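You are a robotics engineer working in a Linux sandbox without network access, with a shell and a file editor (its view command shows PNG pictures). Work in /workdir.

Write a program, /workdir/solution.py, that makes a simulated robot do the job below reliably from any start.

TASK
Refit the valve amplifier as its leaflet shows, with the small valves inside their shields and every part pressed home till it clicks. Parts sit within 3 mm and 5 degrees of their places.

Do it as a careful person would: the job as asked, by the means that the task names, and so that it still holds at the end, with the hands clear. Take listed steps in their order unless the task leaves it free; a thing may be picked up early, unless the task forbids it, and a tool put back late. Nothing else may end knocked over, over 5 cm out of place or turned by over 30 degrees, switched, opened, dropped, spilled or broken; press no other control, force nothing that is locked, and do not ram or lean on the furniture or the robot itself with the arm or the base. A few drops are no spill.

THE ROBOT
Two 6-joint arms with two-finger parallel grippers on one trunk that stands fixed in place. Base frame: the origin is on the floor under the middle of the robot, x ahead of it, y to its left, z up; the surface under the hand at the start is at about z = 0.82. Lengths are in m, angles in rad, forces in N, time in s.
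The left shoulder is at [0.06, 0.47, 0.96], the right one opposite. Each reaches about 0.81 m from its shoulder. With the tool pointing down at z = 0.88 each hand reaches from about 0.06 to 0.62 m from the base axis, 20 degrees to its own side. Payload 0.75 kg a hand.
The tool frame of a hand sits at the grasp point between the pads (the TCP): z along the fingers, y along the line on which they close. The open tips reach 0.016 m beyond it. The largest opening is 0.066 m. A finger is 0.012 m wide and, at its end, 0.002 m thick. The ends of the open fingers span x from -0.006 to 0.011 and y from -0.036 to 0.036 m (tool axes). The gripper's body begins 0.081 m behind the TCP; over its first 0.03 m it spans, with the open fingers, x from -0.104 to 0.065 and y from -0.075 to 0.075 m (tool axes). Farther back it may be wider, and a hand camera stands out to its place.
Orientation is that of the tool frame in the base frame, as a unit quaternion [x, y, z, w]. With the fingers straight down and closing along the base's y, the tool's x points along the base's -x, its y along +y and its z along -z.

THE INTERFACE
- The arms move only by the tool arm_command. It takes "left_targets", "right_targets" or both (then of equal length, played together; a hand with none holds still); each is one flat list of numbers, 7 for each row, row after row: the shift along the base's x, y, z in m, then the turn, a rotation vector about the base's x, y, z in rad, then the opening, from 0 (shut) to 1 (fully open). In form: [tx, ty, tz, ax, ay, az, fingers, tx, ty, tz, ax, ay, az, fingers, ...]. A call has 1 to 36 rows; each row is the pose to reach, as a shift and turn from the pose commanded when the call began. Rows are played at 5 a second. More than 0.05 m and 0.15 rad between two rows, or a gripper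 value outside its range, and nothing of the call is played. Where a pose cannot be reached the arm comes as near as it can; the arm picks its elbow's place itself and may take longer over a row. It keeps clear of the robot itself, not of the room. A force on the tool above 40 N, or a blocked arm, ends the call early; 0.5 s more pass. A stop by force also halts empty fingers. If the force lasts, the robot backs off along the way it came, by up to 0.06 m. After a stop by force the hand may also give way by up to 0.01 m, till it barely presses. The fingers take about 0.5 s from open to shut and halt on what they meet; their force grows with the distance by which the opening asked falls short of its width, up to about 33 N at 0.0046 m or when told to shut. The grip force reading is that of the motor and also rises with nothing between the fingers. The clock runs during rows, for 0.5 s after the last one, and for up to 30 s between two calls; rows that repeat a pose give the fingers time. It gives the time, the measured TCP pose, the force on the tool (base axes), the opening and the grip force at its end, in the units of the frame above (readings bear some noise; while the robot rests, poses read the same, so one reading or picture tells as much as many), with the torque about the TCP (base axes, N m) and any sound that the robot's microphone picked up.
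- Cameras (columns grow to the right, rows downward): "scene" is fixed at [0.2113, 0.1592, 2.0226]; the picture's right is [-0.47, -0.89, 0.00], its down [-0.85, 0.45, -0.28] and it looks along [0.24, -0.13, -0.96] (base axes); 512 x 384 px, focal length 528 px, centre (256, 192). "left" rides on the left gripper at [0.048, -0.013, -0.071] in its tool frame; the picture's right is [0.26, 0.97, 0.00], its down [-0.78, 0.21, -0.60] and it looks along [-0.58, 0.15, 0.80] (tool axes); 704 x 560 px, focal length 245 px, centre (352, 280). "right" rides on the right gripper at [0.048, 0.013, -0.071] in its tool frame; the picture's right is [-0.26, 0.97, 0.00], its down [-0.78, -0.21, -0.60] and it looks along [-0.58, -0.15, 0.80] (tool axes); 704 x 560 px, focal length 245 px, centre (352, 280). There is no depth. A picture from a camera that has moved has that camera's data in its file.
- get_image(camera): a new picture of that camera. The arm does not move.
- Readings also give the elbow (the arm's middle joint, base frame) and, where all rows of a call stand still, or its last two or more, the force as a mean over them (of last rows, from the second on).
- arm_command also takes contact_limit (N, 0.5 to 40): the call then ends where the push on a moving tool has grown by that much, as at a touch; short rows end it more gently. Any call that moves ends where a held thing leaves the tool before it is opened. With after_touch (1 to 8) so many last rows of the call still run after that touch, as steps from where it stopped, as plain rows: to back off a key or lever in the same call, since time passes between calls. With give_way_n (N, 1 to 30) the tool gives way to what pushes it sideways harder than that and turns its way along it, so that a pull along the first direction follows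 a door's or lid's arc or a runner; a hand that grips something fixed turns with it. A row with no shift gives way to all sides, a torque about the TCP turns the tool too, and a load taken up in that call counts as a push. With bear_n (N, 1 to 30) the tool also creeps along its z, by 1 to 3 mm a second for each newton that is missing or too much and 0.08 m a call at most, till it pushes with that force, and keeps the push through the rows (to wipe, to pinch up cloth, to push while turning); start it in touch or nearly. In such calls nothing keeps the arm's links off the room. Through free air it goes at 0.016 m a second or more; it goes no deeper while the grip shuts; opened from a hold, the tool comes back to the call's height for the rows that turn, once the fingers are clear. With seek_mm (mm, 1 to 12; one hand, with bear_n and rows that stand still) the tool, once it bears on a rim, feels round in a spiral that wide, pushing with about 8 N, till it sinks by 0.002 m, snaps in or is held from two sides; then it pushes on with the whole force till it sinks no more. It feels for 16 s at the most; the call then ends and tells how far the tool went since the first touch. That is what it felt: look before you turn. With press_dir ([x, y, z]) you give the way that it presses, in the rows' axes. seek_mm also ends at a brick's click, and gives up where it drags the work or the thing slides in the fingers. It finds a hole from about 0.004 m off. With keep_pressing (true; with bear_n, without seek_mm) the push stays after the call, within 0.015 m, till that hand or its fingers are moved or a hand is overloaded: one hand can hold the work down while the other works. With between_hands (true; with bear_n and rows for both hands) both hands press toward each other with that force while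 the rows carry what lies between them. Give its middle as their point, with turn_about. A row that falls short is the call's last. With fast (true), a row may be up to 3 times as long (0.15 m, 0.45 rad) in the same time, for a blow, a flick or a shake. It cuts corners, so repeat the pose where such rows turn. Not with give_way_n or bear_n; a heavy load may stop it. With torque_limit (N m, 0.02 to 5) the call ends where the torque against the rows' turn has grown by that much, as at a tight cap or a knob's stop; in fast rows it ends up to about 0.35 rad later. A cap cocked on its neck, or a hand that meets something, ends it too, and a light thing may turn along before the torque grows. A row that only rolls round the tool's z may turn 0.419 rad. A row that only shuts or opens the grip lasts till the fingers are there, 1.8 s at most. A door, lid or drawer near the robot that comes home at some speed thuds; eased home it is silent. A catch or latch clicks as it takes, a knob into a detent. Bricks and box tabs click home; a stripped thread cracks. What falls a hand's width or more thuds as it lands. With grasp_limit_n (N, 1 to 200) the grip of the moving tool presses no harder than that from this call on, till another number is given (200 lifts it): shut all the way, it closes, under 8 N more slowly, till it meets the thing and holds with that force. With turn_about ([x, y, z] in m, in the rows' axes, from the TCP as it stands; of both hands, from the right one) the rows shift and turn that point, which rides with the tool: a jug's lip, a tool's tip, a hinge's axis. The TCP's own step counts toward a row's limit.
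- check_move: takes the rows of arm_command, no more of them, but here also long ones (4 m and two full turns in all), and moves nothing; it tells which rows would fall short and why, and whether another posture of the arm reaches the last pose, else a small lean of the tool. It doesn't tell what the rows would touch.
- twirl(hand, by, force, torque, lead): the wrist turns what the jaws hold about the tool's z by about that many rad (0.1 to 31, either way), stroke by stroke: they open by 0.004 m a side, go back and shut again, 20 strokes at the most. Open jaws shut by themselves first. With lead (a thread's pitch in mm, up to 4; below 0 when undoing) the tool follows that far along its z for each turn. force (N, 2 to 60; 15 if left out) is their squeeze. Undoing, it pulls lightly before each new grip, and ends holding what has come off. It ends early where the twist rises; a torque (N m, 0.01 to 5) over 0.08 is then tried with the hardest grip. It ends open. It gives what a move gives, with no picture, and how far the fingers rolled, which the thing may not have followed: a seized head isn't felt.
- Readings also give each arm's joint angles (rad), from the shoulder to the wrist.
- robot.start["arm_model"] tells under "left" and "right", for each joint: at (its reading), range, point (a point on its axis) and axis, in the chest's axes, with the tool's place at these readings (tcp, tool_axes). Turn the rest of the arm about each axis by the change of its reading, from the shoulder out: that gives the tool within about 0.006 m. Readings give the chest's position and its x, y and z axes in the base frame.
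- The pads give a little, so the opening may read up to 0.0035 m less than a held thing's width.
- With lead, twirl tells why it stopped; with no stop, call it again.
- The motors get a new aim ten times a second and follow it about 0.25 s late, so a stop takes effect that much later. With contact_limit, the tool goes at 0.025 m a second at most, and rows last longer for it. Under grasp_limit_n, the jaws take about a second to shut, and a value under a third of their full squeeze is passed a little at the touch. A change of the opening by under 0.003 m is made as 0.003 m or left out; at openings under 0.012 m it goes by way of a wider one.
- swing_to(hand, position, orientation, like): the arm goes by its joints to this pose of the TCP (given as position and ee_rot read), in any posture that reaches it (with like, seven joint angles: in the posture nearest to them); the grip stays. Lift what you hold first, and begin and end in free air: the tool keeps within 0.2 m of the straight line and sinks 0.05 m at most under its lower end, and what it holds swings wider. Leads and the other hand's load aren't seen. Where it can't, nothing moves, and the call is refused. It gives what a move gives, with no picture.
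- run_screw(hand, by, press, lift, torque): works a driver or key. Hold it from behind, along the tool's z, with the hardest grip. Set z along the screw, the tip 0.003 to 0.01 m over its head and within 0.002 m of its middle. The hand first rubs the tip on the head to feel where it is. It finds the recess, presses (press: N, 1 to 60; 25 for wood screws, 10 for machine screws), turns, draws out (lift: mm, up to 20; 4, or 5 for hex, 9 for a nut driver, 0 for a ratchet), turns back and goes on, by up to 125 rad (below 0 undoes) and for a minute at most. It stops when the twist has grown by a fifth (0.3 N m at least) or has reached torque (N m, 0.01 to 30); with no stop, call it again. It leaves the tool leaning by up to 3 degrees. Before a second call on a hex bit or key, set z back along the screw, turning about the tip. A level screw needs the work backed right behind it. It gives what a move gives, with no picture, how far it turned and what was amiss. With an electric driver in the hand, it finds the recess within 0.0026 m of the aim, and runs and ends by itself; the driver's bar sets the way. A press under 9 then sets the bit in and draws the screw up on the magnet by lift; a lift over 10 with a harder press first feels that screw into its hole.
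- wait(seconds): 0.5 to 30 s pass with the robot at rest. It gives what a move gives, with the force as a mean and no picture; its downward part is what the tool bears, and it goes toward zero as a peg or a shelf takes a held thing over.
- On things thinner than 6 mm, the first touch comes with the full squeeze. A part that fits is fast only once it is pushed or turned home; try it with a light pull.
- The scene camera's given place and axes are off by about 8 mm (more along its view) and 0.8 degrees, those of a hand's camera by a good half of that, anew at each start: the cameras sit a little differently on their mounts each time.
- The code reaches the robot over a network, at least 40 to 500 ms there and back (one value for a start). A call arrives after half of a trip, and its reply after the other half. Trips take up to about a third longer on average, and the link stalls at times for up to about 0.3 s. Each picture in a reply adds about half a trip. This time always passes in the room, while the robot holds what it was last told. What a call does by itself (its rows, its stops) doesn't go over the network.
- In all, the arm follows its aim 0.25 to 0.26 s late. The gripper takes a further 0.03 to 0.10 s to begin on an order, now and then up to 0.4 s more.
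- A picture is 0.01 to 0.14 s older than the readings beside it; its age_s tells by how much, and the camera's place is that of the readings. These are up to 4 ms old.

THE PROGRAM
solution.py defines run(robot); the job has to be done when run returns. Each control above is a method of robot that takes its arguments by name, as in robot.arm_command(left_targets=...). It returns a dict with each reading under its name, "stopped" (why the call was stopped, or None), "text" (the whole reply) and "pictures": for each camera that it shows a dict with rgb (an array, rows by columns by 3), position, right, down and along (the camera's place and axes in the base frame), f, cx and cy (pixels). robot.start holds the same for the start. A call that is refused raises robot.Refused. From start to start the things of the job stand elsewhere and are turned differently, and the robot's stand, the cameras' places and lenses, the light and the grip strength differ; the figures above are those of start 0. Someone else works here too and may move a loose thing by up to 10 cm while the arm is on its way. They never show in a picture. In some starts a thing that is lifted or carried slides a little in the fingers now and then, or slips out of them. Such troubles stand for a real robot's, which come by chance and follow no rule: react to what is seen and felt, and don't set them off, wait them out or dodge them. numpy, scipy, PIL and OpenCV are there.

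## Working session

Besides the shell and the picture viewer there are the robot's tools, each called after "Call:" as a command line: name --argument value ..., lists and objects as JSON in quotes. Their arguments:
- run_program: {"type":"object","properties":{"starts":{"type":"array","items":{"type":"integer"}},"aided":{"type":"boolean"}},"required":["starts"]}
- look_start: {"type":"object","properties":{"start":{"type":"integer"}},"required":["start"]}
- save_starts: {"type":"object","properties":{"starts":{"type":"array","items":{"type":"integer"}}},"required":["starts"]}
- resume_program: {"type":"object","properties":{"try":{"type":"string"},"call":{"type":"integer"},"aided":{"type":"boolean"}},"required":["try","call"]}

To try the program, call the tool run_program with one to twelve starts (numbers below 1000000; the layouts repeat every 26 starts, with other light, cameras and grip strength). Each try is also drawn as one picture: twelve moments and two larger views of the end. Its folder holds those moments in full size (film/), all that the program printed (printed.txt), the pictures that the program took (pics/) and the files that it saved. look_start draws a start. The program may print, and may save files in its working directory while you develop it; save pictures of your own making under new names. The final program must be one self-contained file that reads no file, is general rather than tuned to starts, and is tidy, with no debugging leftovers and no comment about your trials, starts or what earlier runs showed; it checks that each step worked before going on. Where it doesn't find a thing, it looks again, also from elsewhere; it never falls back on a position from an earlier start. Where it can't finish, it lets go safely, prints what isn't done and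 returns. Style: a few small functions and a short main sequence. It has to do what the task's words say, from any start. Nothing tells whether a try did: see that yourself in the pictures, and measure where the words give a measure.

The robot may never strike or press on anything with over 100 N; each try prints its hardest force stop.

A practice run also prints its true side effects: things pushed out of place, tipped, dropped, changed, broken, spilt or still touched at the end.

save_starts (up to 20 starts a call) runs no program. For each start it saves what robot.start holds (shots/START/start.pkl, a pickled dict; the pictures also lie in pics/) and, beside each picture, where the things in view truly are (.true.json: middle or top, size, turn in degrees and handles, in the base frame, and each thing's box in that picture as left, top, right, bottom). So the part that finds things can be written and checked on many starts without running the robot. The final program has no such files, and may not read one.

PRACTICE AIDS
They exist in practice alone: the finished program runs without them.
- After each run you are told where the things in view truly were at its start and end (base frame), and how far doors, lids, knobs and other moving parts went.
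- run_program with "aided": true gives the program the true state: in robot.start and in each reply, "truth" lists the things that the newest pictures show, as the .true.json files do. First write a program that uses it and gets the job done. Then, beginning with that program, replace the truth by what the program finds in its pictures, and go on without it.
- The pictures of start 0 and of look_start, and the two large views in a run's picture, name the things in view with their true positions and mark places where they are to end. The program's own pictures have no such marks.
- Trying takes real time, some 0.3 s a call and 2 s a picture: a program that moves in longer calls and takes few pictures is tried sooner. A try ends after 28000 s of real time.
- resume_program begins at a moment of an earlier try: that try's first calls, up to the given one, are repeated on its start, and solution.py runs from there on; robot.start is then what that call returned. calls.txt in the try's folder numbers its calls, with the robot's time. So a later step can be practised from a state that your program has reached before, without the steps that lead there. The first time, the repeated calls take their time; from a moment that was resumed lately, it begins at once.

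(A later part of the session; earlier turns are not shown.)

```bash
cd /workdir && cat src/e_view.py src/f_sight.py
```

```text
# ---------------------------------------------------------------- choosing and taking views

def hand_mask(eye, opening):
    """Zero where the fingers hide the room, and at the picture's edge."""
    mask = np.zeros(eye.rgb.shape[:2], np.uint8)
    mask[4:-4, 4:-4] = 1
    for points in fingers(opening):
        outline = cv2.convexHull(np.clip(eye.pixel(points), -9999, 9999).astype(np.int32))
        cv2.fillConvexPoly(mask, outline, 0)
        cv2.polylines(mask, [outline], True, 0, 14)
    return mask


def choose_views(arm, relief, sight, points, count, distances, taken=(), facing=UP):
    """Reachable poses whose pictures, together with those taken, show the points from near by and from many sides.
    The hand keeps clear of one relief; the other tells what hides the points."""
    rng, size = np.random.default_rng(len(taken)), 3000
    eye = arm.eye
    aims = points[rng.integers(len(points), size=size)]
    turns = tool_axes(heading(aims - arm.shoulder) + rng.uniform(-1.3, 1.3, size), rng.uniform(-0.2, 0.85, size))
    turns = turns @ rot_z(rng.uniform(-0.6, 0.6, size))
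    gazes = unit(rng.uniform([-0.35, -0.5, 1], [0.05, 0.5, 1], (size, 3))) * rng.uniform(*distances, (size, 1))
    places = aims - dot(turns, (eye.place + gazes)[:, None])
    q = arm.inverse(places, turns)
    q = q[np.isfinite(q[:, 0])][:400]
    q = q[room_along(arm, relief, hand_skin(arm, MAX_OPENING), q) > 0.018] if len(q) else q
    if not len(q):
        return []
    places, turns = arm.forward(q)
    eyes = placed(eye.place[None], places, turns)
    pixels = eye.pixel((points - places[:, None]) @ turns)
    columns, rows = np.moveaxis(np.clip(pixels, 0, 2 * eye.middle).astype(int), -1, 0)
    clear = cv2.erode(hand_mask(eye, arm.opening), np.ones((25, 25), np.uint8))
    seen = (clear[rows, columns] > 0) & sight.in_sight(eyes, points)

    def knowledge(rays, seen):
        spread = np.eye(3) - unit(rays)[..., None] * unit(rays)[..., None, :]
        return spread * (seen * np.minimum(0.16 / norm(rays), 1) ** 2 * dot(unit(rays), facing).clip(0))[..., None, None]

    gains, chosen = knowledge(eyes - points, seen), []
    known = 0.03 * np.eye(3) + sum(knowledge(view.place - points, view.shows(points)) for view in taken)
    for _ in range(min(count, len(q))):
        chosen.append(np.argmax(np.log(np.linalg.det(known + gains)).sum(1)))
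        known, gains[chosen[-1]] = known + gains[chosen[-1]], 0
    return list(q[chosen])


def tour(arm, relief, poses):
    """Pictures from these poses, taking the nearest next."""
    views = []
    while poses:
        goal = poses.pop(int(np.argmin([arm.lengths(np.array([arm.joints, q]))[0] for q in poses])))
        travel(arm, relief, goal)
        views.append(look(arm))
    return views


# ---------------------------------------------------------------- what a picture says

# Brightness, warmth and redness beside the wood's: their means, their spreads, and the share that looks like background.
MATERIALS = {
    "chrome": (-0.6, -0.35, 0.11, 0.65, 0.17, 0.07, 0.2), "getter": (-0.95, -0.41, 0.13, 0.7, 0.16, 0.05, 0.18),
    "steel": (0.15, -0.41, 0.14, 0.55, 0.11, 0.04, 0.1), "lid": (0.35, -0.35, 0.15, 0.3, 0.1, 0.04, 0.1),
    "mirror": (-0.44, -0.12, 0.04, 0.38, 0.17, 0.06, 0.4), "hollow": (-1.1, -0.54, 0.12, 0.7, 0.2, 0.07, 0.05),
    "glass": (-0.5, -0.32, 0.08, 0.38, 0.13, 0.04, 0.3), "anode": (-0.78, -0.38, 0.08, 0.33, 0.13, 0.04, 0.06),
    "black": (-1.7, -0.35, 0.06, 0.45, 0.22, 0.1, 0.06), "red": (-1.45, 0.44, 0.58, 0.45, 0.2, 0.22, 0.05),
    "ruby": (-1.0, 0.77, 1.36, 0.45, 0.38, 0.5, 0.05), "blue": (-1.0, -1.1, 0.32, 0.5, 0.35, 0.08, 0.05),
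    "cream": (0.28, -0.18, 0.03, 0.36, 0.07, 0.04, 0.4), "brown": (-1.28, 0.04, 0.33, 0.42, 0.2, 0.13, 0.05),
    "brass": (-0.5, 0.48, -0.35, 0.65, 0.18, 0.13, 0.15)}
CODES = {material: code for code, material in enumerate(MATERIALS)}
WOOD = [(0, 0.03, -0.01, 0.18, 0.06, 0.025), (-0.3, -0.04, 0.02, 0.55, 0.08, 0.035)]
WOOD_COLOUR, SHADE = np.float32([4.93, 1.49, -0.16]), (-1.0, -0.22, 0.06, 0.45, 0.1, 0.04)
PAINTS = [(-0.7, -0.56, 0.09, 0.55, 0.17, 0.08), (0.3, -0.29, 0.13, 0.28, 0.09, 0.03), (-0.9, -0.4, 0, 0.7, 0.3, 0.2)]
SIGHT_ANGLES = np.linspace(0.01, np.pi - 0.01, 46)


def likelihood(colours, material):
    mean, spread = np.array(material[:6], np.float32).reshape(2, 3)
    gaps = (colours - mean) / spread
    return (1 + dot(gaps, gaps) / 6) ** -4.5 / spread.prod()


def block_depth(camera, rays, pose, block):
    """How far along the view each ray enters a block."""
    turn, bounds = rot_z(pose[2]), MM * np.array([block[:2], block[2:4], (-9, block[4])])
    start = (camera.place - [pose[0], pose[1], TABLE]) @ turn
    along = np.moveaxis(rays @ turn, -1, 0) + 1e-9
    crossings = [(bounds[k, :, None, None] - start[k]) / along[k] for k in range(3)]
    enters, leaves = np.max([c.min(0) for c in crossings], 0), np.min([c.max(0) for c in crossings], 0)
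    return np.where((enters < leaves) & (enters > 0), enters, np.inf)


class View(Camera):
    """A calibrated picture with the evidence in it."""

    def __init__(self, camera, mask):
        super().__init__(camera.place, camera.axes, camera.focal, camera.rgb)
        self.mask = mask
        self.find_edges()

    def shows(self, points):
        return self.sample(self.mask, points[None])[0] > 0

    def logarithm(self):
        return np.log(cv2.GaussianBlur(self.rgb.astype(np.float32), (0, 0), 0.8) + 8)

    def find_edges(self):
        """The edges' strength times the cosine and sine of twice their normal's angle."""
        dx, dy = (cv2.Sobel(self.logarithm(), -1, *order, scale=1 / 8) for order in ((1, 0), (0, 1)))
        doubled = np.stack([dot(dx, dx) - dot(dy, dy), 2 * dot(dx, dy)], -1)
        strength = np.sqrt(norm(doubled)) + 1e-6
        crest = (strength / cv2.dilate(strength, np.ones((3, 3)))) ** 3
        edges = doubled * (self.mask * crest / strength / (strength + 0.06))[..., None]
        self.edges = [(127 * cv2.GaussianBlur(edges, (0, 0), blur)).astype(np.int8) for blur in (0.6, 2.0)]

    def colours(self, bench):
        """Sets how far off the solid things are. Gives each pixel's colour, whether it ought to show wood,
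        and whether that lies in the chassis's shade."""
        size = self.rgb.shape[1::-1]
        rays = self.ray(np.stack(np.meshgrid(*[np.arange(1.5, n, 4) for n in size]), -1))
        table = (self.place[2] - TABLE) / np.maximum(-rays[..., 2], 1e-3)
        wood = np.min([table] + [block_depth(self, rays, pose, BOARD_BLOCK) for pose in bench.boards.values()], 0)
        fixed = np.min([block_depth(self, rays, *fixture) for fixture in bench.fixtures()], 0)
        self.depth = np.minimum(wood, fixed).astype(np.float32)
        x, y = (self.place[k] + rays[..., k] * wood - bench.room[k] for k in range(2))
        wooden = cv2.erode(np.uint8((wood < fixed) & (wood < 0.7) & (abs(x + 0.11) < 0.29)), np.ones((2, 2)))
        wooden, shaded = (cv2.resize(np.uint8(mask), size, interpolation=cv2.INTER_NEAREST) > 0
                          for mask in (wooden, (abs(x) < 0.11) & (abs(y) < 0.18)))
        colours = self.logarithm() @ np.float32([[0.33, 1.07, 1], [0.34, 0.07, -2], [0.33, -0.93, 1]])
        sample = colours[wooden & (self.mask > 0)]
        return colours - (np.median(sample, 0) if len(sample) > 2000 else WOOD_COLOUR), wooden, shaded

    def study(self, bench):
        """Sets how much likelier each material is at each pixel than the background."""
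        colours, wooden, shaded = (image[::2, ::2] for image in self.colours(bench))
        background = np.mean([likelihood(colours, wood) for wood in WOOD], 0) + 0.5 * shaded * likelihood(colours, SHADE)
        background += ~wooden * np.mean([likelihood(colours, paint) for paint in PAINTS], 0)
        self.odds = np.zeros((len(MATERIALS),) + wooden.shape, np.int8)
        for code, material in enumerate(MATERIALS.values()):
            odds = material[6] + (1 - material[6]) * (likelihood(colours, material) + 0.3) / (background + 0.3)
            telling = wooden & (self.rgb[::2, ::2, 0] < 250) | (abs(material[2]) > 0.2)
            self.odds[code] = 127 * np.tanh(np.log(np.where(telling, odds, np.minimum(odds, 1.5))) / 2.5)

    def without(self, parts, skins=()):
        """The same view with these things explained: they hide what is behind them and support nothing else."""
        view = copy.copy(self)
        view.depth, covered = self.depth.copy(), np.zeros(self.odds.shape[1:], np.uint8)
        for skin in [part.skin(4 * MM) for part in parts] + list(skins):
            depths = (skin - self.place) @ self.axes[:, 2]
            if depths.min() > 0.01:
                cv2.fillConvexPoly(covered, cv2.convexHull(np.int32(self.pixel(skin) / 2)), 1)
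                for third in np.array_split(np.arange(len(skin)), 3):
                    outline = cv2.convexHull(np.int32(self.pixel(skin[max(third[0] - 12, 0):third[-1] + 12]) / 4))
                    view.depth = np.minimum(view.depth, cv2.fillConvexPoly(view.depth.copy(), outline, depths[third].mean()))
        view.odds = np.where(covered, np.clip(self.odds, -60, 20), self.odds)
        return view

    def locate(self, points):
        """The points' pixels, their rows and columns, and whether nothing hides them."""
        v = (points - self.place.astype(np.float32)) @ self.axes.astype(np.float32)
        pixels = v[..., :2] / np.maximum(v[..., 2:], 1e-3) * np.float32(self.focal) + self.middle.astype(np.float32)
        columns, rows = (np.clip(pixels[..., k] + 0.5, 0, self.mask.shape[1 - k] - 1).astype(int) for k in range(2))
        return pixels, rows, columns, (self.mask[rows, columns] > 0) & (v[..., 2] < self.depth[rows >> 2, columns >> 2] + 0.003)

    def edge_along(self, rows, columns, directions, coarse):
        """Up to 1 where an edge runs in the given direction, down to -1 where one runs across it."""
        (dx, dy), (cosine, sine) = np.moveaxis(directions, -1, 0), np.moveaxis(self.edges[coarse][rows, columns], -1, 0)
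        return (cosine * (dy * dy - dx * dx) - sine * (2 * dx * dy)) / (127 * (dx * dx + dy * dy) + 1e-6)


def look(arm):
    return View(arm.look(), hand_mask(arm.eye, arm.width + MM))


@functools.cache
def appearance(kind, count=96):
    """For each angle between its axis and the line of sight: points on its faces with their materials and area,
    and points on its contours with their directions and length. The eye is in the x-z plane."""
    heights = np.arange(0, kind.length, 0.2 * MM)
    opaque = np.max([np.interp(heights, (a[0], b[0]), (a[1], b[1]), 0, 0)
                     for a, b, material in kind.pieces if material != "glass"], 0)
    around = np.linspace(0, 2 * np.pi, 48, endpoint=False)
    faces, rims, sides = [], [], []
    for a, b, material in kind.pieces:
        count_along, (dh, dr) = int(norm(b - a) / (1.5 * MM)) + 1, unit(b - a)
        piece = norm(b - a) / count_along
        for h, r in a + (b - a) * (np.arange(count_along)[:, None] + 0.5) / count_along:
            faces += [(*(r * out + h * UP), *(dh * out - dr * UP), piece * r * around[1], CODES[material])
                      for out in level(around)]
            sides += [(h, r, dh, dr, piece)] * int(dh > 0.05)
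        rims += [(*(a[1] * out + a[0] * UP), *np.cross(UP, out), a[1] * around[1]) for out in level(around)]
    faces, rims, (h, r, dh, dr, piece) = np.array(faces), np.array(rims), np.tile(np.array(sides).T, 2)

    def sampled(rows, weights, eye):
        ray = rows[:, None, :3] + unit(eye - rows[:, None, :3]) * MM * np.array([1.5, 3, 5, 8, 12, 17, 24, 33, 45, 60])[:, None]
        hidden = np.any(norm(ray[..., :2]) < np.interp(ray[..., 2], heights, opaque, 0, 0) - 0.3 * MM, 1)
        total = np.cumsum(weights * ~hidden)
        return rows[np.searchsorted(total, (np.arange(count) + 0.5) / count * total[-1])], total[-1]

    table = []
    for angle in SIGHT_ANGLES:
        eye = 0.16 * np.array([np.sin(angle), 0, np.cos(angle)]) + kind.length / 2 * UP
        cosine = (r + dr * (eye[2] - h) / dh) / eye[0]
        out = level(np.arccos(np.clip(cosine, -1, 1)) * np.repeat([1, -1], len(h) // 2))
        lines = np.vstack([rims, np.c_[r[:, None] * out + h[:, None] * UP, dr[:, None] * out + dh[:, None] * UP,
                                       piece * (abs(cosine) < 1)]])
        face, area = sampled(faces, faces[:, 6] * dot(faces[:, 3:6], unit(eye - faces[:, :3])).clip(0), eye)
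        line, length = sampled(lines, lines[:, 6] * norm(np.cross(lines[:, 3:6], unit(eye - lines[:, :3]))), eye)
        ray, shiny = unit(face[:, :3] - eye), np.isin(face[:, 7], [CODES["steel"], CODES["chrome"]])
        reflected = (ray - 2 * dot(ray, face[:, 3:6])[:, None] * face[:, 3:6]) * shiny[:, None]
        table.append((np.vstack([face[:, :3], line[:, :3], line[:, :3] + MM * line[:, 3:6]]), reflected, face[:, 7], area, length))
    points, reflected, materials, area, length = map(np.array, zip(*table))
    return points.astype(np.float32), reflected.astype(np.float32), materials.astype(int), area / MM ** 2, length / MM


def evidence(view, kind, middles, axes, coarse=False):
    """For poses of a part: the support from colours and from edges in one view, and the most that each could be."""
    points, reflected, materials, area, length = appearance(kind)
    sight = view.place - middles
    which = np.rint(np.arccos(dot(unit(sight), axes).clip(-1, 1)) / np.pi * (len(SIGHT_ANGLES) - 1)).astype(int)
    across = unit(np.cross(axes, sight))
    frames = np.stack([np.cross(across, axes), across, axes], 1).astype(np.float32)
    feet = (middles - axes * kind.length / 2).astype(np.float32)
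    pixels, rows, columns, seen = view.locate(feet[:, None] + points[which] @ frames)
    face, line, ahead = (slice(k * materials.shape[1], (k + 1) * materials.shape[1]) for k in range(3))
    materials = np.where((reflected[which] @ frames[..., 2:])[..., 0] < 0, CODES["mirror"], materials[which])
    colour = view.odds[materials, rows[:, face] >> 1, columns[:, face] >> 1] * seen[:, face]
    edge = view.edge_along(rows[:, line], columns[:, line], pixels[:, ahead] - pixels[:, line], coarse) * seen[:, line]
    weight = np.minimum(0.18 / norm(sight), 1.2) ** 2
    return weight * np.array([area[which] * colour.mean(1) / 127, length[which] * edge.mean(1),
                              area[which] * seen[:, face].mean(1), length[which] * seen[:, line].mean(1)])
```

```bash
cd /workdir && cat src/g_find.py src/h_plan.py
```

```text
# ---------------------------------------------------------------- finding the boards and the parts

def in_batches(score, poses):
    return np.concatenate([score(poses[first:first + 1500]) for first in range(0, len(poses), 1500)])


def climb(score, starts, spread, rounds, tries=48):
    """Improves each of several starts by trying ever closer round the best of the last tries."""
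    rng, middles = np.random.default_rng(0), np.array(starts, float)
    spreads = np.broadcast_to(spread, middles.shape)
    for _ in range(rounds):
        trials = middles[:, None] + spreads[:, None] * rng.normal(size=(len(middles), tries, middles.shape[1]))
        scores = in_batches(score, trials.reshape(-1, middles.shape[1])).reshape(-1, tries)
        best = np.take_along_axis(trials, np.argsort(-scores)[:, :tries // 6, None], 1)
        spreads = 0.35 * spreads + 0.65 * np.sqrt(np.mean((best - middles[:, None]) ** 2, 1))
        middles = best.mean(1)
    return middles


def best_apart(poses, scores, count, scale):
    """The best poses, leaving out those near a better one."""
    chosen, scores = [], scores.copy()
    while len(chosen) < count and np.isfinite(scores.max()):
        chosen.append(poses[np.argmax(scores)])
        scores[norm((poses - chosen[-1]) / scale) < 1] = -np.inf
    return np.array(chosen)


def top_view(views, bench, corner, size):
    """Brightness and yellowness at the boards' height, as the median of the views."""
    grid, layers = level_grid(corner, (size, size), BOARD), []
    for view in views:
        colours = view.sample(view.colours(bench)[0].astype(np.float32), grid)
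        layers.append(np.ma.masked_array(colours, np.dstack([~view.locate(grid)[3]] * 3)))
    brightness, warmth, redness = np.moveaxis(np.ma.median(np.ma.stack(layers), 0).filled(np.nan), -1, 0)
    return cv2.GaussianBlur(brightness, (0, 0), 0.8), cv2.GaussianBlur(warmth - 0.22 * brightness - 2 * redness, (0, 0), 1.5)


def find_board(views, bench, holes, middle):
    """The pose of a board near this place: its top is brighter and yellower than its surroundings and its holes."""
    corner = middle - 0.2
    brightness, yellowness = top_view(views, bench, corner, 400)
    normals = np.repeat(level(np.arange(4) * np.pi / 2), [14, 10, 14, 10], 0)
    shares = np.concatenate([np.linspace(-0.94, 0.94, n) for n in (14, 10, 14, 10)])
    rim = (normals + shares[:, None] * np.cross(UP, normals)) * MM * (BOARD_BLOCK[1], BOARD_BLOCK[3], 0)
    beside = (holes[:, None] + 0.02 * level(np.arange(0.8, 6, 1.57))).reshape(-1, 3)

    def step(image, high, low, poses, scale):
        cells = (placed(np.vstack([high, low]), poses * [1, 1, 0], rot_z(poses[:, 2]))[..., :2] - corner) / MM
        values = cv2.remap(image, *cells.T[::-1].astype(np.float32), cv2.INTER_LINEAR, borderValue=np.nan)
        return np.nansum(np.tanh((values[:len(high)] - values[len(high):]) / scale), 0)

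    def score(gap, tint):
        return lambda poses: (step(brightness, rim - gap * normals, rim + gap * normals, poses, 0.15)
                              + step(brightness, beside, np.repeat(holes, 4, 0), poses, 0.5)
                              + tint * step(yellowness, rim - 2 * gap * normals, rim + 2 * gap * normals, poses, 0.1))

    shifts = np.arange(-0.125, 0.126, 0.005)
    poses = np.r_[middle, 0] + np.array(combinations(shifts, shifts, np.arange(-0.8, 0.8, 0.05))).T
    poses = best_apart(poses, in_batches(score(4 * MM, 0.5), poses), 12, [0.012, 0.012, 0.12])
    poses = climb(score(2 * MM, 0.5), poses, [0.003, 0.003, 0.03], 6)
    return climb(score(MM, 0), poses[[np.argmax(score(2 * MM, 0.5)(poses))]], [0.002, 0.002, 0.01], 6, 120)[0]


def support(views, kind, poses, coarse):
    """The evidence for poses (middle and axis) of a part, summed over the views."""
    sums = np.zeros((4, len(poses)))
    for view in views:
        inside = np.all(abs(view.pixel(poses[:, :3]) - view.middle) < view.middle + 30, 1)
        inside &= norm(poses[:, :3] - view.place) < 0.5
        if inside.any():
            sums[:, inside] += evidence(view, kind, poses[inside, :3], unit(poses[inside, 3:]), coarse)
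    return sums


def rating(sums, kind, coarse):
    """Evidence as a share of the most that it could be, with a view's worth of doubt."""
    colour, edge, area, length = sums
    area_once, length_once = (np.mean(values) for values in appearance(kind)[3:])
    share = 0.6 if coarse else 0.35
    return share * colour / (area + area_once) + (1 - share) * 1.8 * edge / (length + length_once)


def likeness(views, kind, poses, coarse=False):
    """How well the views bear out poses of a part: from 0.2 on it is plainly there."""
    return rating(support(views, kind, poses, coarse), kind, coarse)


def fit(views, kind, poses, spreads):
    """The best of these poses after improving each, and its likeness."""
    rough, fine = (functools.partial(likeness, views, kind, coarse=coarse) for coarse in (True, False))
    poses = climb(fine, climb(rough, poses, spreads, 3), 0.5 * np.asarray(spreads), 5)
    scores = fine(poses)
    return poses[np.argmax(scores)], scores.max()


def part_at(kind, pose):
    return Part(kind, pose[:3] - unit(pose[3:]) * kind.length / 2, unit(pose[3:]))


def fits_in(kind, ground, poses):
    """Whether the part's core is clear of other things at these poses."""
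    core = (kind.skin(12 * MM) - kind.length / 2 * UP) * 0.65
    points = placed(core, poses[:, :3], frame_along(unit(poses[:, 3:])))
    return np.all(points[..., 2] > ground.height(points) - 3 * MM, 1)


def resting_poses(views, kind, ground, places):
    """The likelier of the ways in which a part could stand or lie at these places."""
    marks = [(CODES[material], (a[0] + b[0]) / 2, norm(b - a)) for a, b, material in kind.pieces
             if max(a[1], b[1]) > 0.004 and material not in ("chrome", "glass")]
    codes, heights, sizes = map(np.array, zip(*marks))
    surface, half, poses = ground.height(places), kind.length / 2, []
    lying, in_board = level(np.arange(16) * np.pi / 8), (abs(surface - BOARD) < MM) & (kind.rack > 0)
    # The middle's height, the height and the place along the axis of a telling spot, the axes, and where.
    ways = [(half, 2 * half - 0.004, 0, [UP, -UP][:1 + kind.flat_top], surface < DECK + MM),
            (kind.radius, kind.radius, np.average(heights, weights=sizes) - half, lying, surface < DECK + MM),
            (half - kind.rack, 2 * half - kind.rack - 0.004, 0, [UP], in_board)]
    for height, spot_height, along, axes, free in ways:
        spots, odds, count = np.c_[places, surface + spot_height][free], 0, 0.5
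        for view in views:
            _, rows, columns, seen = view.locate(spots)
            seen = seen * np.minimum(0.18 / norm(spots - view.place), 1) ** 2
            odds, count = odds + seen * view.odds[codes[:, None], rows >> 1, columns >> 1].max(0), count + seen
        best = spots[np.argsort(-odds / count)[:300 if len(axes) > 2 else 1000]] + (height - spot_height) * UP
        poses += [np.c_[best - along * axis, np.tile(axis, (len(best), 1))] for axis in axes]
    return np.vstack(poses)


def settle_pose(views, kind, ground, poses, hints):
    """The best fit near these poses and its likeness; standing or lying unless it plainly leans."""
    poses = np.vstack([poses, *[part_at(kind, pose).turned_over().pose for pose in poses if abs(pose[5]) < 0.5]])
    pose, score = fit(views, kind, poses, [0.003, 0.003, 0, 0, 0, 0] + (abs(poses[:, 5:]) < 0.5) * [0, 0, 0, 0.15, 0.15, 0])
    tipped = [np.r_[pose[:3] + 0.003 * UP, rot(0.6 * level(head)) @ unit(pose[3:])] for head in np.arange(0, 6, 1.05)]
    leaning, leaning_score = fit(views, kind, np.vstack([pose, *tipped, *hints]), [0.004] * 3 + [0.2] * 3)
    if leaning_score > score + 0.07 and fits_in(kind, ground, leaning[None])[0]:
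        pose, score = leaning, leaning_score
    return part_at(kind, pose), score


def search(views, kind, ground, places, hints=()):
    """The likeliest part of a kind at any of these places, and its likeness."""
    poses = resting_poses(views, kind, ground, places)
    poses = poses[fits_in(kind, ground, poses)]
    if not len(poses):
        return Part(kind, [*places[0], TABLE], UP), 0
    scores = in_batches(functools.partial(likeness, views, kind, coarse=True), poses)
    starts = [best_apart(poses[group], scores[group], 8, [0.016, 0.016, 0.005, 3, 3, 1])
              for group in (poses[:, 5] == 0, poses[:, 5] != 0) if group.any()]
    return settle_pose(views, kind, ground, np.vstack(starts), hints)


def find_parts(views, bench, kinds, places, least):
    """Adds a part to the bench for each of these kinds that the views show, the plainest first."""
    kinds, guesses = list(kinds), {}
    views = [view.without(bench.parts) for view in views]
    while kinds:
        ground = bench.relief()
        guesses = {kind: guesses.get(kind) or search(views, kind, ground, places) for kind in dict.fromkeys(kinds)}
        part, score = max(guesses.values(), key=lambda g: (g[1] > least) + g[1] * (g[0].kind.length * g[0].kind.radius) ** 0.3)
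        if score < least:
            break
        bench.parts.append(part)
        kinds.remove(part.kind)
        views = [view.without([part]) for view in views]
        guesses = {kind: guess for kind, guess in guesses.items() if norm(guess[0].middle - part.middle) > 0.06}
    return guesses


def weight_of_evidence(views, part):
    """All that speaks for a part, with each view free to be a little off."""
    steps, total = MM * np.arange(-2, 2.1, 0.5), 0
    area_once, length_once = (np.mean(values) for values in appearance(part.kind)[3:])
    for view in views:
        middles = part.middle + np.array(combinations(steps, steps, [0])).T @ frame_along(unit(view.place - part.middle)).T
        colour, edge, _, length = evidence(view, part.kind, middles, np.tile(part.axis, (len(middles), 1)))
        total += np.max(0.35 * colour / area_once + 1.17 * (edge - 0.1 * length) / length_once)
    return total


def right_way_round(views, part):
    """The part or the same end for end, whichever the views bear out, and by what margin."""
    standing = abs(part.axis[2]) > 0.999
    if standing and not part.kind.flat_top:
        return part, np.inf
    spreads = [0.002, 0.002, 0] + [0.03 * (not standing)] * 2 + [0]
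    other = part_at(part.kind, part.pose * [1, 1, 1, -1, -1, -1]) if standing else part.turned_over()
    ways = [part_at(part.kind, fit(views, part.kind, way.pose[None], spreads)[0]) for way in (part, other)]
    margin = weight_of_evidence(views, ways[0]) - weight_of_evidence(views, ways[1])
    return ways[int(margin < 0)], abs(margin)


def places_round(middle, radius):
    steps = np.arange(-radius, radius + MM, 0.003 if radius < 0.04 else 0.005)
    return middle[:2] + np.array(combinations(steps, steps)).T


def track_chassis(views, bench, spread):
    """The chassis's pose near where it was, by its sockets, spindles and seated parts, and their likeness."""
    marks = bench.landmarks()

    def score(poses, coarse=False):
        middles = placed(np.array([middle for _, middle in marks]), poses * [1, 1, 0], rot_z(poses[:, 2]))
        return rating(sum(support(views, kind, np.c_[middles[:, k], np.tile(UP, (len(poses), 1))], coarse)
                          for k, (kind, _) in enumerate(marks)), SOCKET, coarse)

    rough, poses = functools.partial(score, coarse=True), bench.chassis[None]
    if spread > 0.01:
        shifts = np.arange(-spread, spread, 0.007)
        poses = poses + np.array(combinations(shifts, shifts, np.arange(-0.3, 0.31, 0.075))).T
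        poses = best_apart(poses, in_batches(rough, poses), 10, [0.01, 0.01, 0.1])
    poses = climb(score, climb(rough, poses, [0.003, 0.003, 0.02], 4), [0.001, 0.001, 0.008], 5)
    return poses[np.argmax(score(poses))], score(poses).max()


def is_seated(views, bench, step):
    """Whether the views show the part of a step at its place rather than what would be there without it."""
    seat, bare = bench.seat(step), copy.copy(bench)
    bare.done = [other for other in bench.done if other != step]
    kind, middle = min(bare.landmarks(), key=lambda mark: norm(mark[1][:2] - LEAFLET[step][1]))
    views = [view.without([part for part in bare.all_parts() if norm((part.foot - seat.foot)[:2]) > 0.01]) for view in views]
    there, gone = (fit(views, part.kind, part.pose[None], [0.001, 0.001, 0, 0, 0, 0])[1]
                   for part in (seat, part_at(kind, np.r_[on_chassis(bench.chassis, middle), UP])))
    return there > min(gone, 0.15) - 0.03


def aligned(view, bench, spot):
    """The view shifted so that it shows the chassis where it is known to be, above all near a spot."""
    across = frame_along(unit(view.place - spot))[:, :2].T
    marks = [(kind, on_chassis(bench.chassis, middle)) for kind, middle in bench.landmarks()]

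    def score(shifts):
        sums = sum(support([view], kind, np.c_[middle + shifts @ across, np.tile(UP, (len(shifts), 1))], False)
                   / (1 + (norm((middle - spot)[:2]) / 0.07) ** 2) for kind, middle in marks)
        return rating(sums, SOCKET, False) - 0.01 * norm(shifts / 0.002) ** 2

    shifted = copy.copy(view)
    shifted.place = view.place - climb(score, np.zeros((1, 2)), 0.0015, 5, 96)[0] @ across
    return shifted


def fit_held(views, held, place, axes):
    """How a part truly sits in a hand, and its likeness. It can slide and tip between the pads, hardly across them."""
    def score(slips, coarse=False):
        middles = place + (held.middle + slips[:, :3]) @ axes.T
        turned = dot(rot_y(slips[:, 3]), (held.axis + slips[:, 4:] * [0, 1, 0])[:, None]) @ axes.T
        unlikely = 0.012 * np.log1p(norm(slips[:, [0, 2, 3]] / [0.002, 0.002, 0.05]) ** 2)
        unlikely += 0.01 * norm(slips[:, [1, 4]] / [0.0015, 0.02]) ** 2
        return likeness(views, held.kind, np.c_[middles, turned], coarse) - unlikely

    along, turn = combinations([-0.008, 0, 0.008], [-0.25, 0, 0.25])
    slips, spreads = np.c_[along[:, None] * held.axis, turn, 0 * turn], np.array([0.003, 0.0007, 0.003, 0.08, 0.01])
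    slips = np.vstack([0 * spreads, climb(functools.partial(score, coarse=True), slips, spreads, 4)])
    slips = climb(score, slips, 0.45 * spreads, 6)
    slip = slips[np.argmax(score(slips))]
    return part_at(held.kind, np.r_[held.middle + slip[:3], rot_y(slip[3]) @ held.axis]), score(slips).max()


# ---------------------------------------------------------------- planning how to hold a part

PAD_MIDDLE = np.array([2.5 * MM, 0, 0])
GAPS = ((4.5 * MM, 0), (2.5 * MM, 1.5))  # between an open finger and the part, each with its cost
SPINS = np.radians(np.arange(0, 360, 10))
BY_THE_TIPS = 14.5 * MM  # the depth of a grip for tight places
MOVE_COST = 3


def width_across(held):
    """How wide a part is between the jaws."""
    return held.kind.length if abs(held.axis[1]) > 0.7 else 2 * held.kind.radius


@functools.cache
def grips(kind):
    """The ways to hold a kind of part, each as its pose in the tool's frame."""
    ways = [(rot_y(angle) @ UP, height) for angle in SPINS for height in kind.holds]
    ways += [(np.array([0.0, side, 0]), kind.length / 2) for side in (1, -1) if kind.length < 2 * kind.radius]
    return [Part(kind, PAD_MIDDLE + depth * UP - height * axis, axis) for depth in (kind.depth, BY_THE_TIPS)
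            for axis, height in ways]


def tool_poses(helds, target, spins):
    """The tool's places and axes that bring each held part to the target, for each spin about its axis."""
    frames = frame_along(np.array([held.axis for held in helds]))
    axes = (frame_along(target.axis) @ rot_z(spins)) @ np.swapaxes(frames, 1, 2)[:, None]
    return target.foot - dot(axes, np.array([held.foot for held in helds])[:, None, None]), axes


def pose_near(arm, held, target, q):
    """The joint angles that bring a held part to the target, turning the tool least from where it is at q."""
    axes = arm.forward(q)[1]
    axes = rot(np.cross(axes @ held.axis, target.axis)) @ axes
    return arm.inverse(target.foot - axes @ held.foot, axes)


def crowding(room):
    return np.interp(room / MM, [0, 1, 2, 4, 7, 12], [9, 6, 3.5, 1.4, 0.4, 0], np.inf)


def finger_cost(relief, places, axes, openings):
    """Fingertips may come close to what is under them, but want room to their sides."""
    points = np.concatenate([placed(FINGER * [1, side, 1], places + side * openings[:, None] / 2 * axes[..., 1], axes)
                             for side in (1, -1)], 1)
    over = (points[..., 2] - relief.height(points)).min(1)
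    return crowding(relief.clearance(points + 5 * MM * UP).min(1)) + np.interp(over / MM, [0.5, 3], [1, 0], np.inf)


def hand_cost(arm, relief, places, axes, openings, lift):
    """For tool poses: the joint angles, the best of the openings, and how awkward each is."""
    q = arm.inverse(places, axes)
    ok = abs(arm.inverse(places + lift, axes) - q).max(1) < 0.7
    cost, opening, (_, _, elbow, twist, wrist, roll) = np.full(len(q), np.inf), np.zeros(len(q)), q[ok].T
    places, axes = places[ok], axes[ok]
    finger = np.array([finger_cost(relief, places, axes, width[ok]) + extra for width, extra in openings])
    opening[ok] = np.choose(finger.argmin(0), [width[ok] for width, _ in openings])
    cost[ok] = (finger.min(0) + np.interp(elbow, [0.45, 0.9], [1.5, 0]) + 0.15 * (abs(twist) + abs(roll))
                + np.interp(wrist, [0.2, 0.55, 1.7, 2.1], [1.2, 0, 0, 1]) + 1 + axes[:, 2, 2])
    free = np.isfinite(cost[ok])
    cost[np.isfinite(cost)] += crowding(relief.clearance(placed(BODY * [1, arm.side, 1], places[free], axes[free])).min(1) - 5 * MM)
    return q, opening, cost


class Holds:
    """For each way to hold a part at a pose: the arm's best joint angles, the opening, and the cost."""

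    def __init__(self, arm, relief, helds, target, lift):
        places, axes = tool_poses(helds, target, SPINS)
        widths = np.repeat([width_across(held) for held in helds], len(SPINS))
        rated = hand_cost(arm, relief, places.reshape(-1, 3), axes.reshape(-1, 3, 3),
                          [(widths + 2 * gap, extra) for gap, extra in GAPS], lift * UP)
        best = rated[2].reshape(len(helds), -1).argmin(1) + len(SPINS) * np.arange(len(helds))
        self.q, self.opening, self.cost = (values[best] for values in rated)


def lift_from(part):
    """How far a part has to go straight up to be free."""
    if part.axis[2] > 0.9 and part.foot[2] > DECK:
        return part.kind.travel + 0.012
    return part.kind.rack * (part.axis[2] > 0.9) + 0.012


def stopovers(bench, relief, kind):
    """Poses on the free table in front, where a part can be set down to be taken anew."""
    poses = []
    for y in (0, 0.17, -0.17):
        spots = np.array(combinations(bench.room[0] - np.array([0.19, 0.22, 0.26]), y + np.array([0, 0.04, -0.04]), [0])).T
        around = spots[:, None] + np.vstack([radius * level(SPINS) for radius in (0, 0.025, 0.05)])
        for spot in spots[relief.height(around, -1).max(1) < TABLE + MM][:1]:
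            poses += [Part(kind, spot + TABLE * UP, UP)] * kind.stands
            poses += [Part(kind, spot + (TABLE + kind.radius) * UP - kind.length / 2 * axis, axis)
                      for axis in level(np.arange(8) * np.pi / 4)]
    return poses


def plan_move(arms, bench, part, goal):
    """The cheapest way to bring a part to its goal: the cost, and the arm, grip and pose of its first leg."""
    relief, helds = bench.relief(without=[part]), grips(part.kind)

    def costs(pose):
        weak = np.repeat([0, np.inf if pose is goal else 1.5], len(helds) // 2)
        return np.concatenate([Holds(arm, relief, helds, pose, lift_from(pose)).cost + weak for arm in arms])

    poses, table = [goal], [costs(goal)]
    start = costs(part)
    if np.isfinite(start.min()) and (start + table[0]).min() > start.min() + table[0].min() + MOVE_COST:
        poses += stopovers(bench, relief, part.kind)
        table += [costs(pose) for pose in poses[1:]]
    table = np.array(table)
    legs = (table[:, None] + table).min(2) + MOVE_COST
    to_go = np.r_[0, legs[1:, 0]]
    for _ in range(2):
        to_go = np.minimum(to_go, (legs + to_go).min(1))
    total = start + table + to_go[:, None] + MOVE_COST
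    pose, choice = np.unravel_index(np.argmin(total), total.shape)
    return total.min(), arms[choice // len(helds)], helds[choice % len(helds)], poses[pose]


def grip_cost(arms, relief, part):
    helds = grips(part.kind)
    weak = np.repeat([0, 3], len(helds) // 2)
    return min(np.min(Holds(arm, relief, helds, part, lift_from(part)).cost + weak) for arm in arms)


def pushing_poses(arm, part, way):
    """Poses of the shut hand just behind a part, for pushing it this way."""
    head, lean, roll, rise = combinations(np.arange(-1.2, 1.3, 0.4), np.arange(0, 1.1, 0.15), SPINS[::3], [-0.4, 0.1, 0.5])
    axes = tool_axes(heading(part.middle - arm.shoulder) + head, lean) @ rot_z(roll)
    near = np.isfinite(arm.inverse(part.middle - 0.02 * (way + axes[..., 2]), axes)[:, 0])
    axes, rise, skin = axes[near], rise[near], part.skin(2 * MM)
    tips = np.vstack(fingers(0)) @ np.swapaxes(axes, 1, 2)
    half_height = np.ptp(skin[:, 2]) / 2
    places = part.middle + (np.minimum(rise * half_height, 0.008) - tips[..., 2].min(1))[:, None] * UP
    places -= (axes[..., 2] * 0.012 + axes @ PAD_MIDDLE) * [1, 1, 0]
    band = skin[abs((skin - part.middle) @ np.cross(UP, way)) < 0.008]
    levels = np.linspace(band[:, 2].min(), band[:, 2].max(), 12)
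    back = np.interp(tips[..., 2] + places[:, 2:], levels, [(band[band[:, 2] >= z] @ way).min() for z in levels], right=9)
    return places - (((tips + places[:, None]) @ way - back).max(1) + 3 * MM)[:, None] * way, axes, 3 * np.maximum(rise, 0)


def plan_push(arms, bench, part):
    """The cheapest push that brings a part to where it can be gripped: cost, arm, first pose and shift."""
    relief, best = bench.relief(without=[part]), (np.inf, None, None, None)
    core = part.middle + (part.skin(3 * MM) - part.middle) * 0.85
    for way in level(heading(part.axis) + np.arange(12) * np.pi / 6):
        swept = core + np.arange(0.005, 0.126, 0.005)[:, None, None] * way
        free = 0.005 * np.sum(np.cumprod(np.all(swept[..., 2] > relief.height(swept), 1)))
        lengths = [length for length in (0.025, 0.045, 0.07, 0.095, 0.12) if length <= free]
        for arm in arms if lengths else ():
            places, axes, cost = pushing_poses(arm, part, way)
            shut, gone = [(np.zeros(len(places)), 0)], 0
            q, _, worst = hand_cost(arm, relief, places, axes, shut, 0.02 * UP)
            for length in lengths:
                for gone in np.arange(gone + 0.012, length + 0.004, 0.012):
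                    alive = worst + cost < best[0]
                    worst[alive] = np.maximum(worst[alive], hand_cost(
                        arm, relief, places[alive] + gone * way, axes[alive], [(shut[0][0][alive], 0)], -gone * way)[2])
                total = np.min(worst + cost, initial=np.inf) + 15 * length
                if total < best[0]:
                    total += grip_cost(arms, relief, Part(part.kind, part.foot + length * way, part.axis))
                if total < best[0]:
                    best = (total, arm, q[np.argmin(worst + cost)], (length + 3 * MM) * way)
    return best
```

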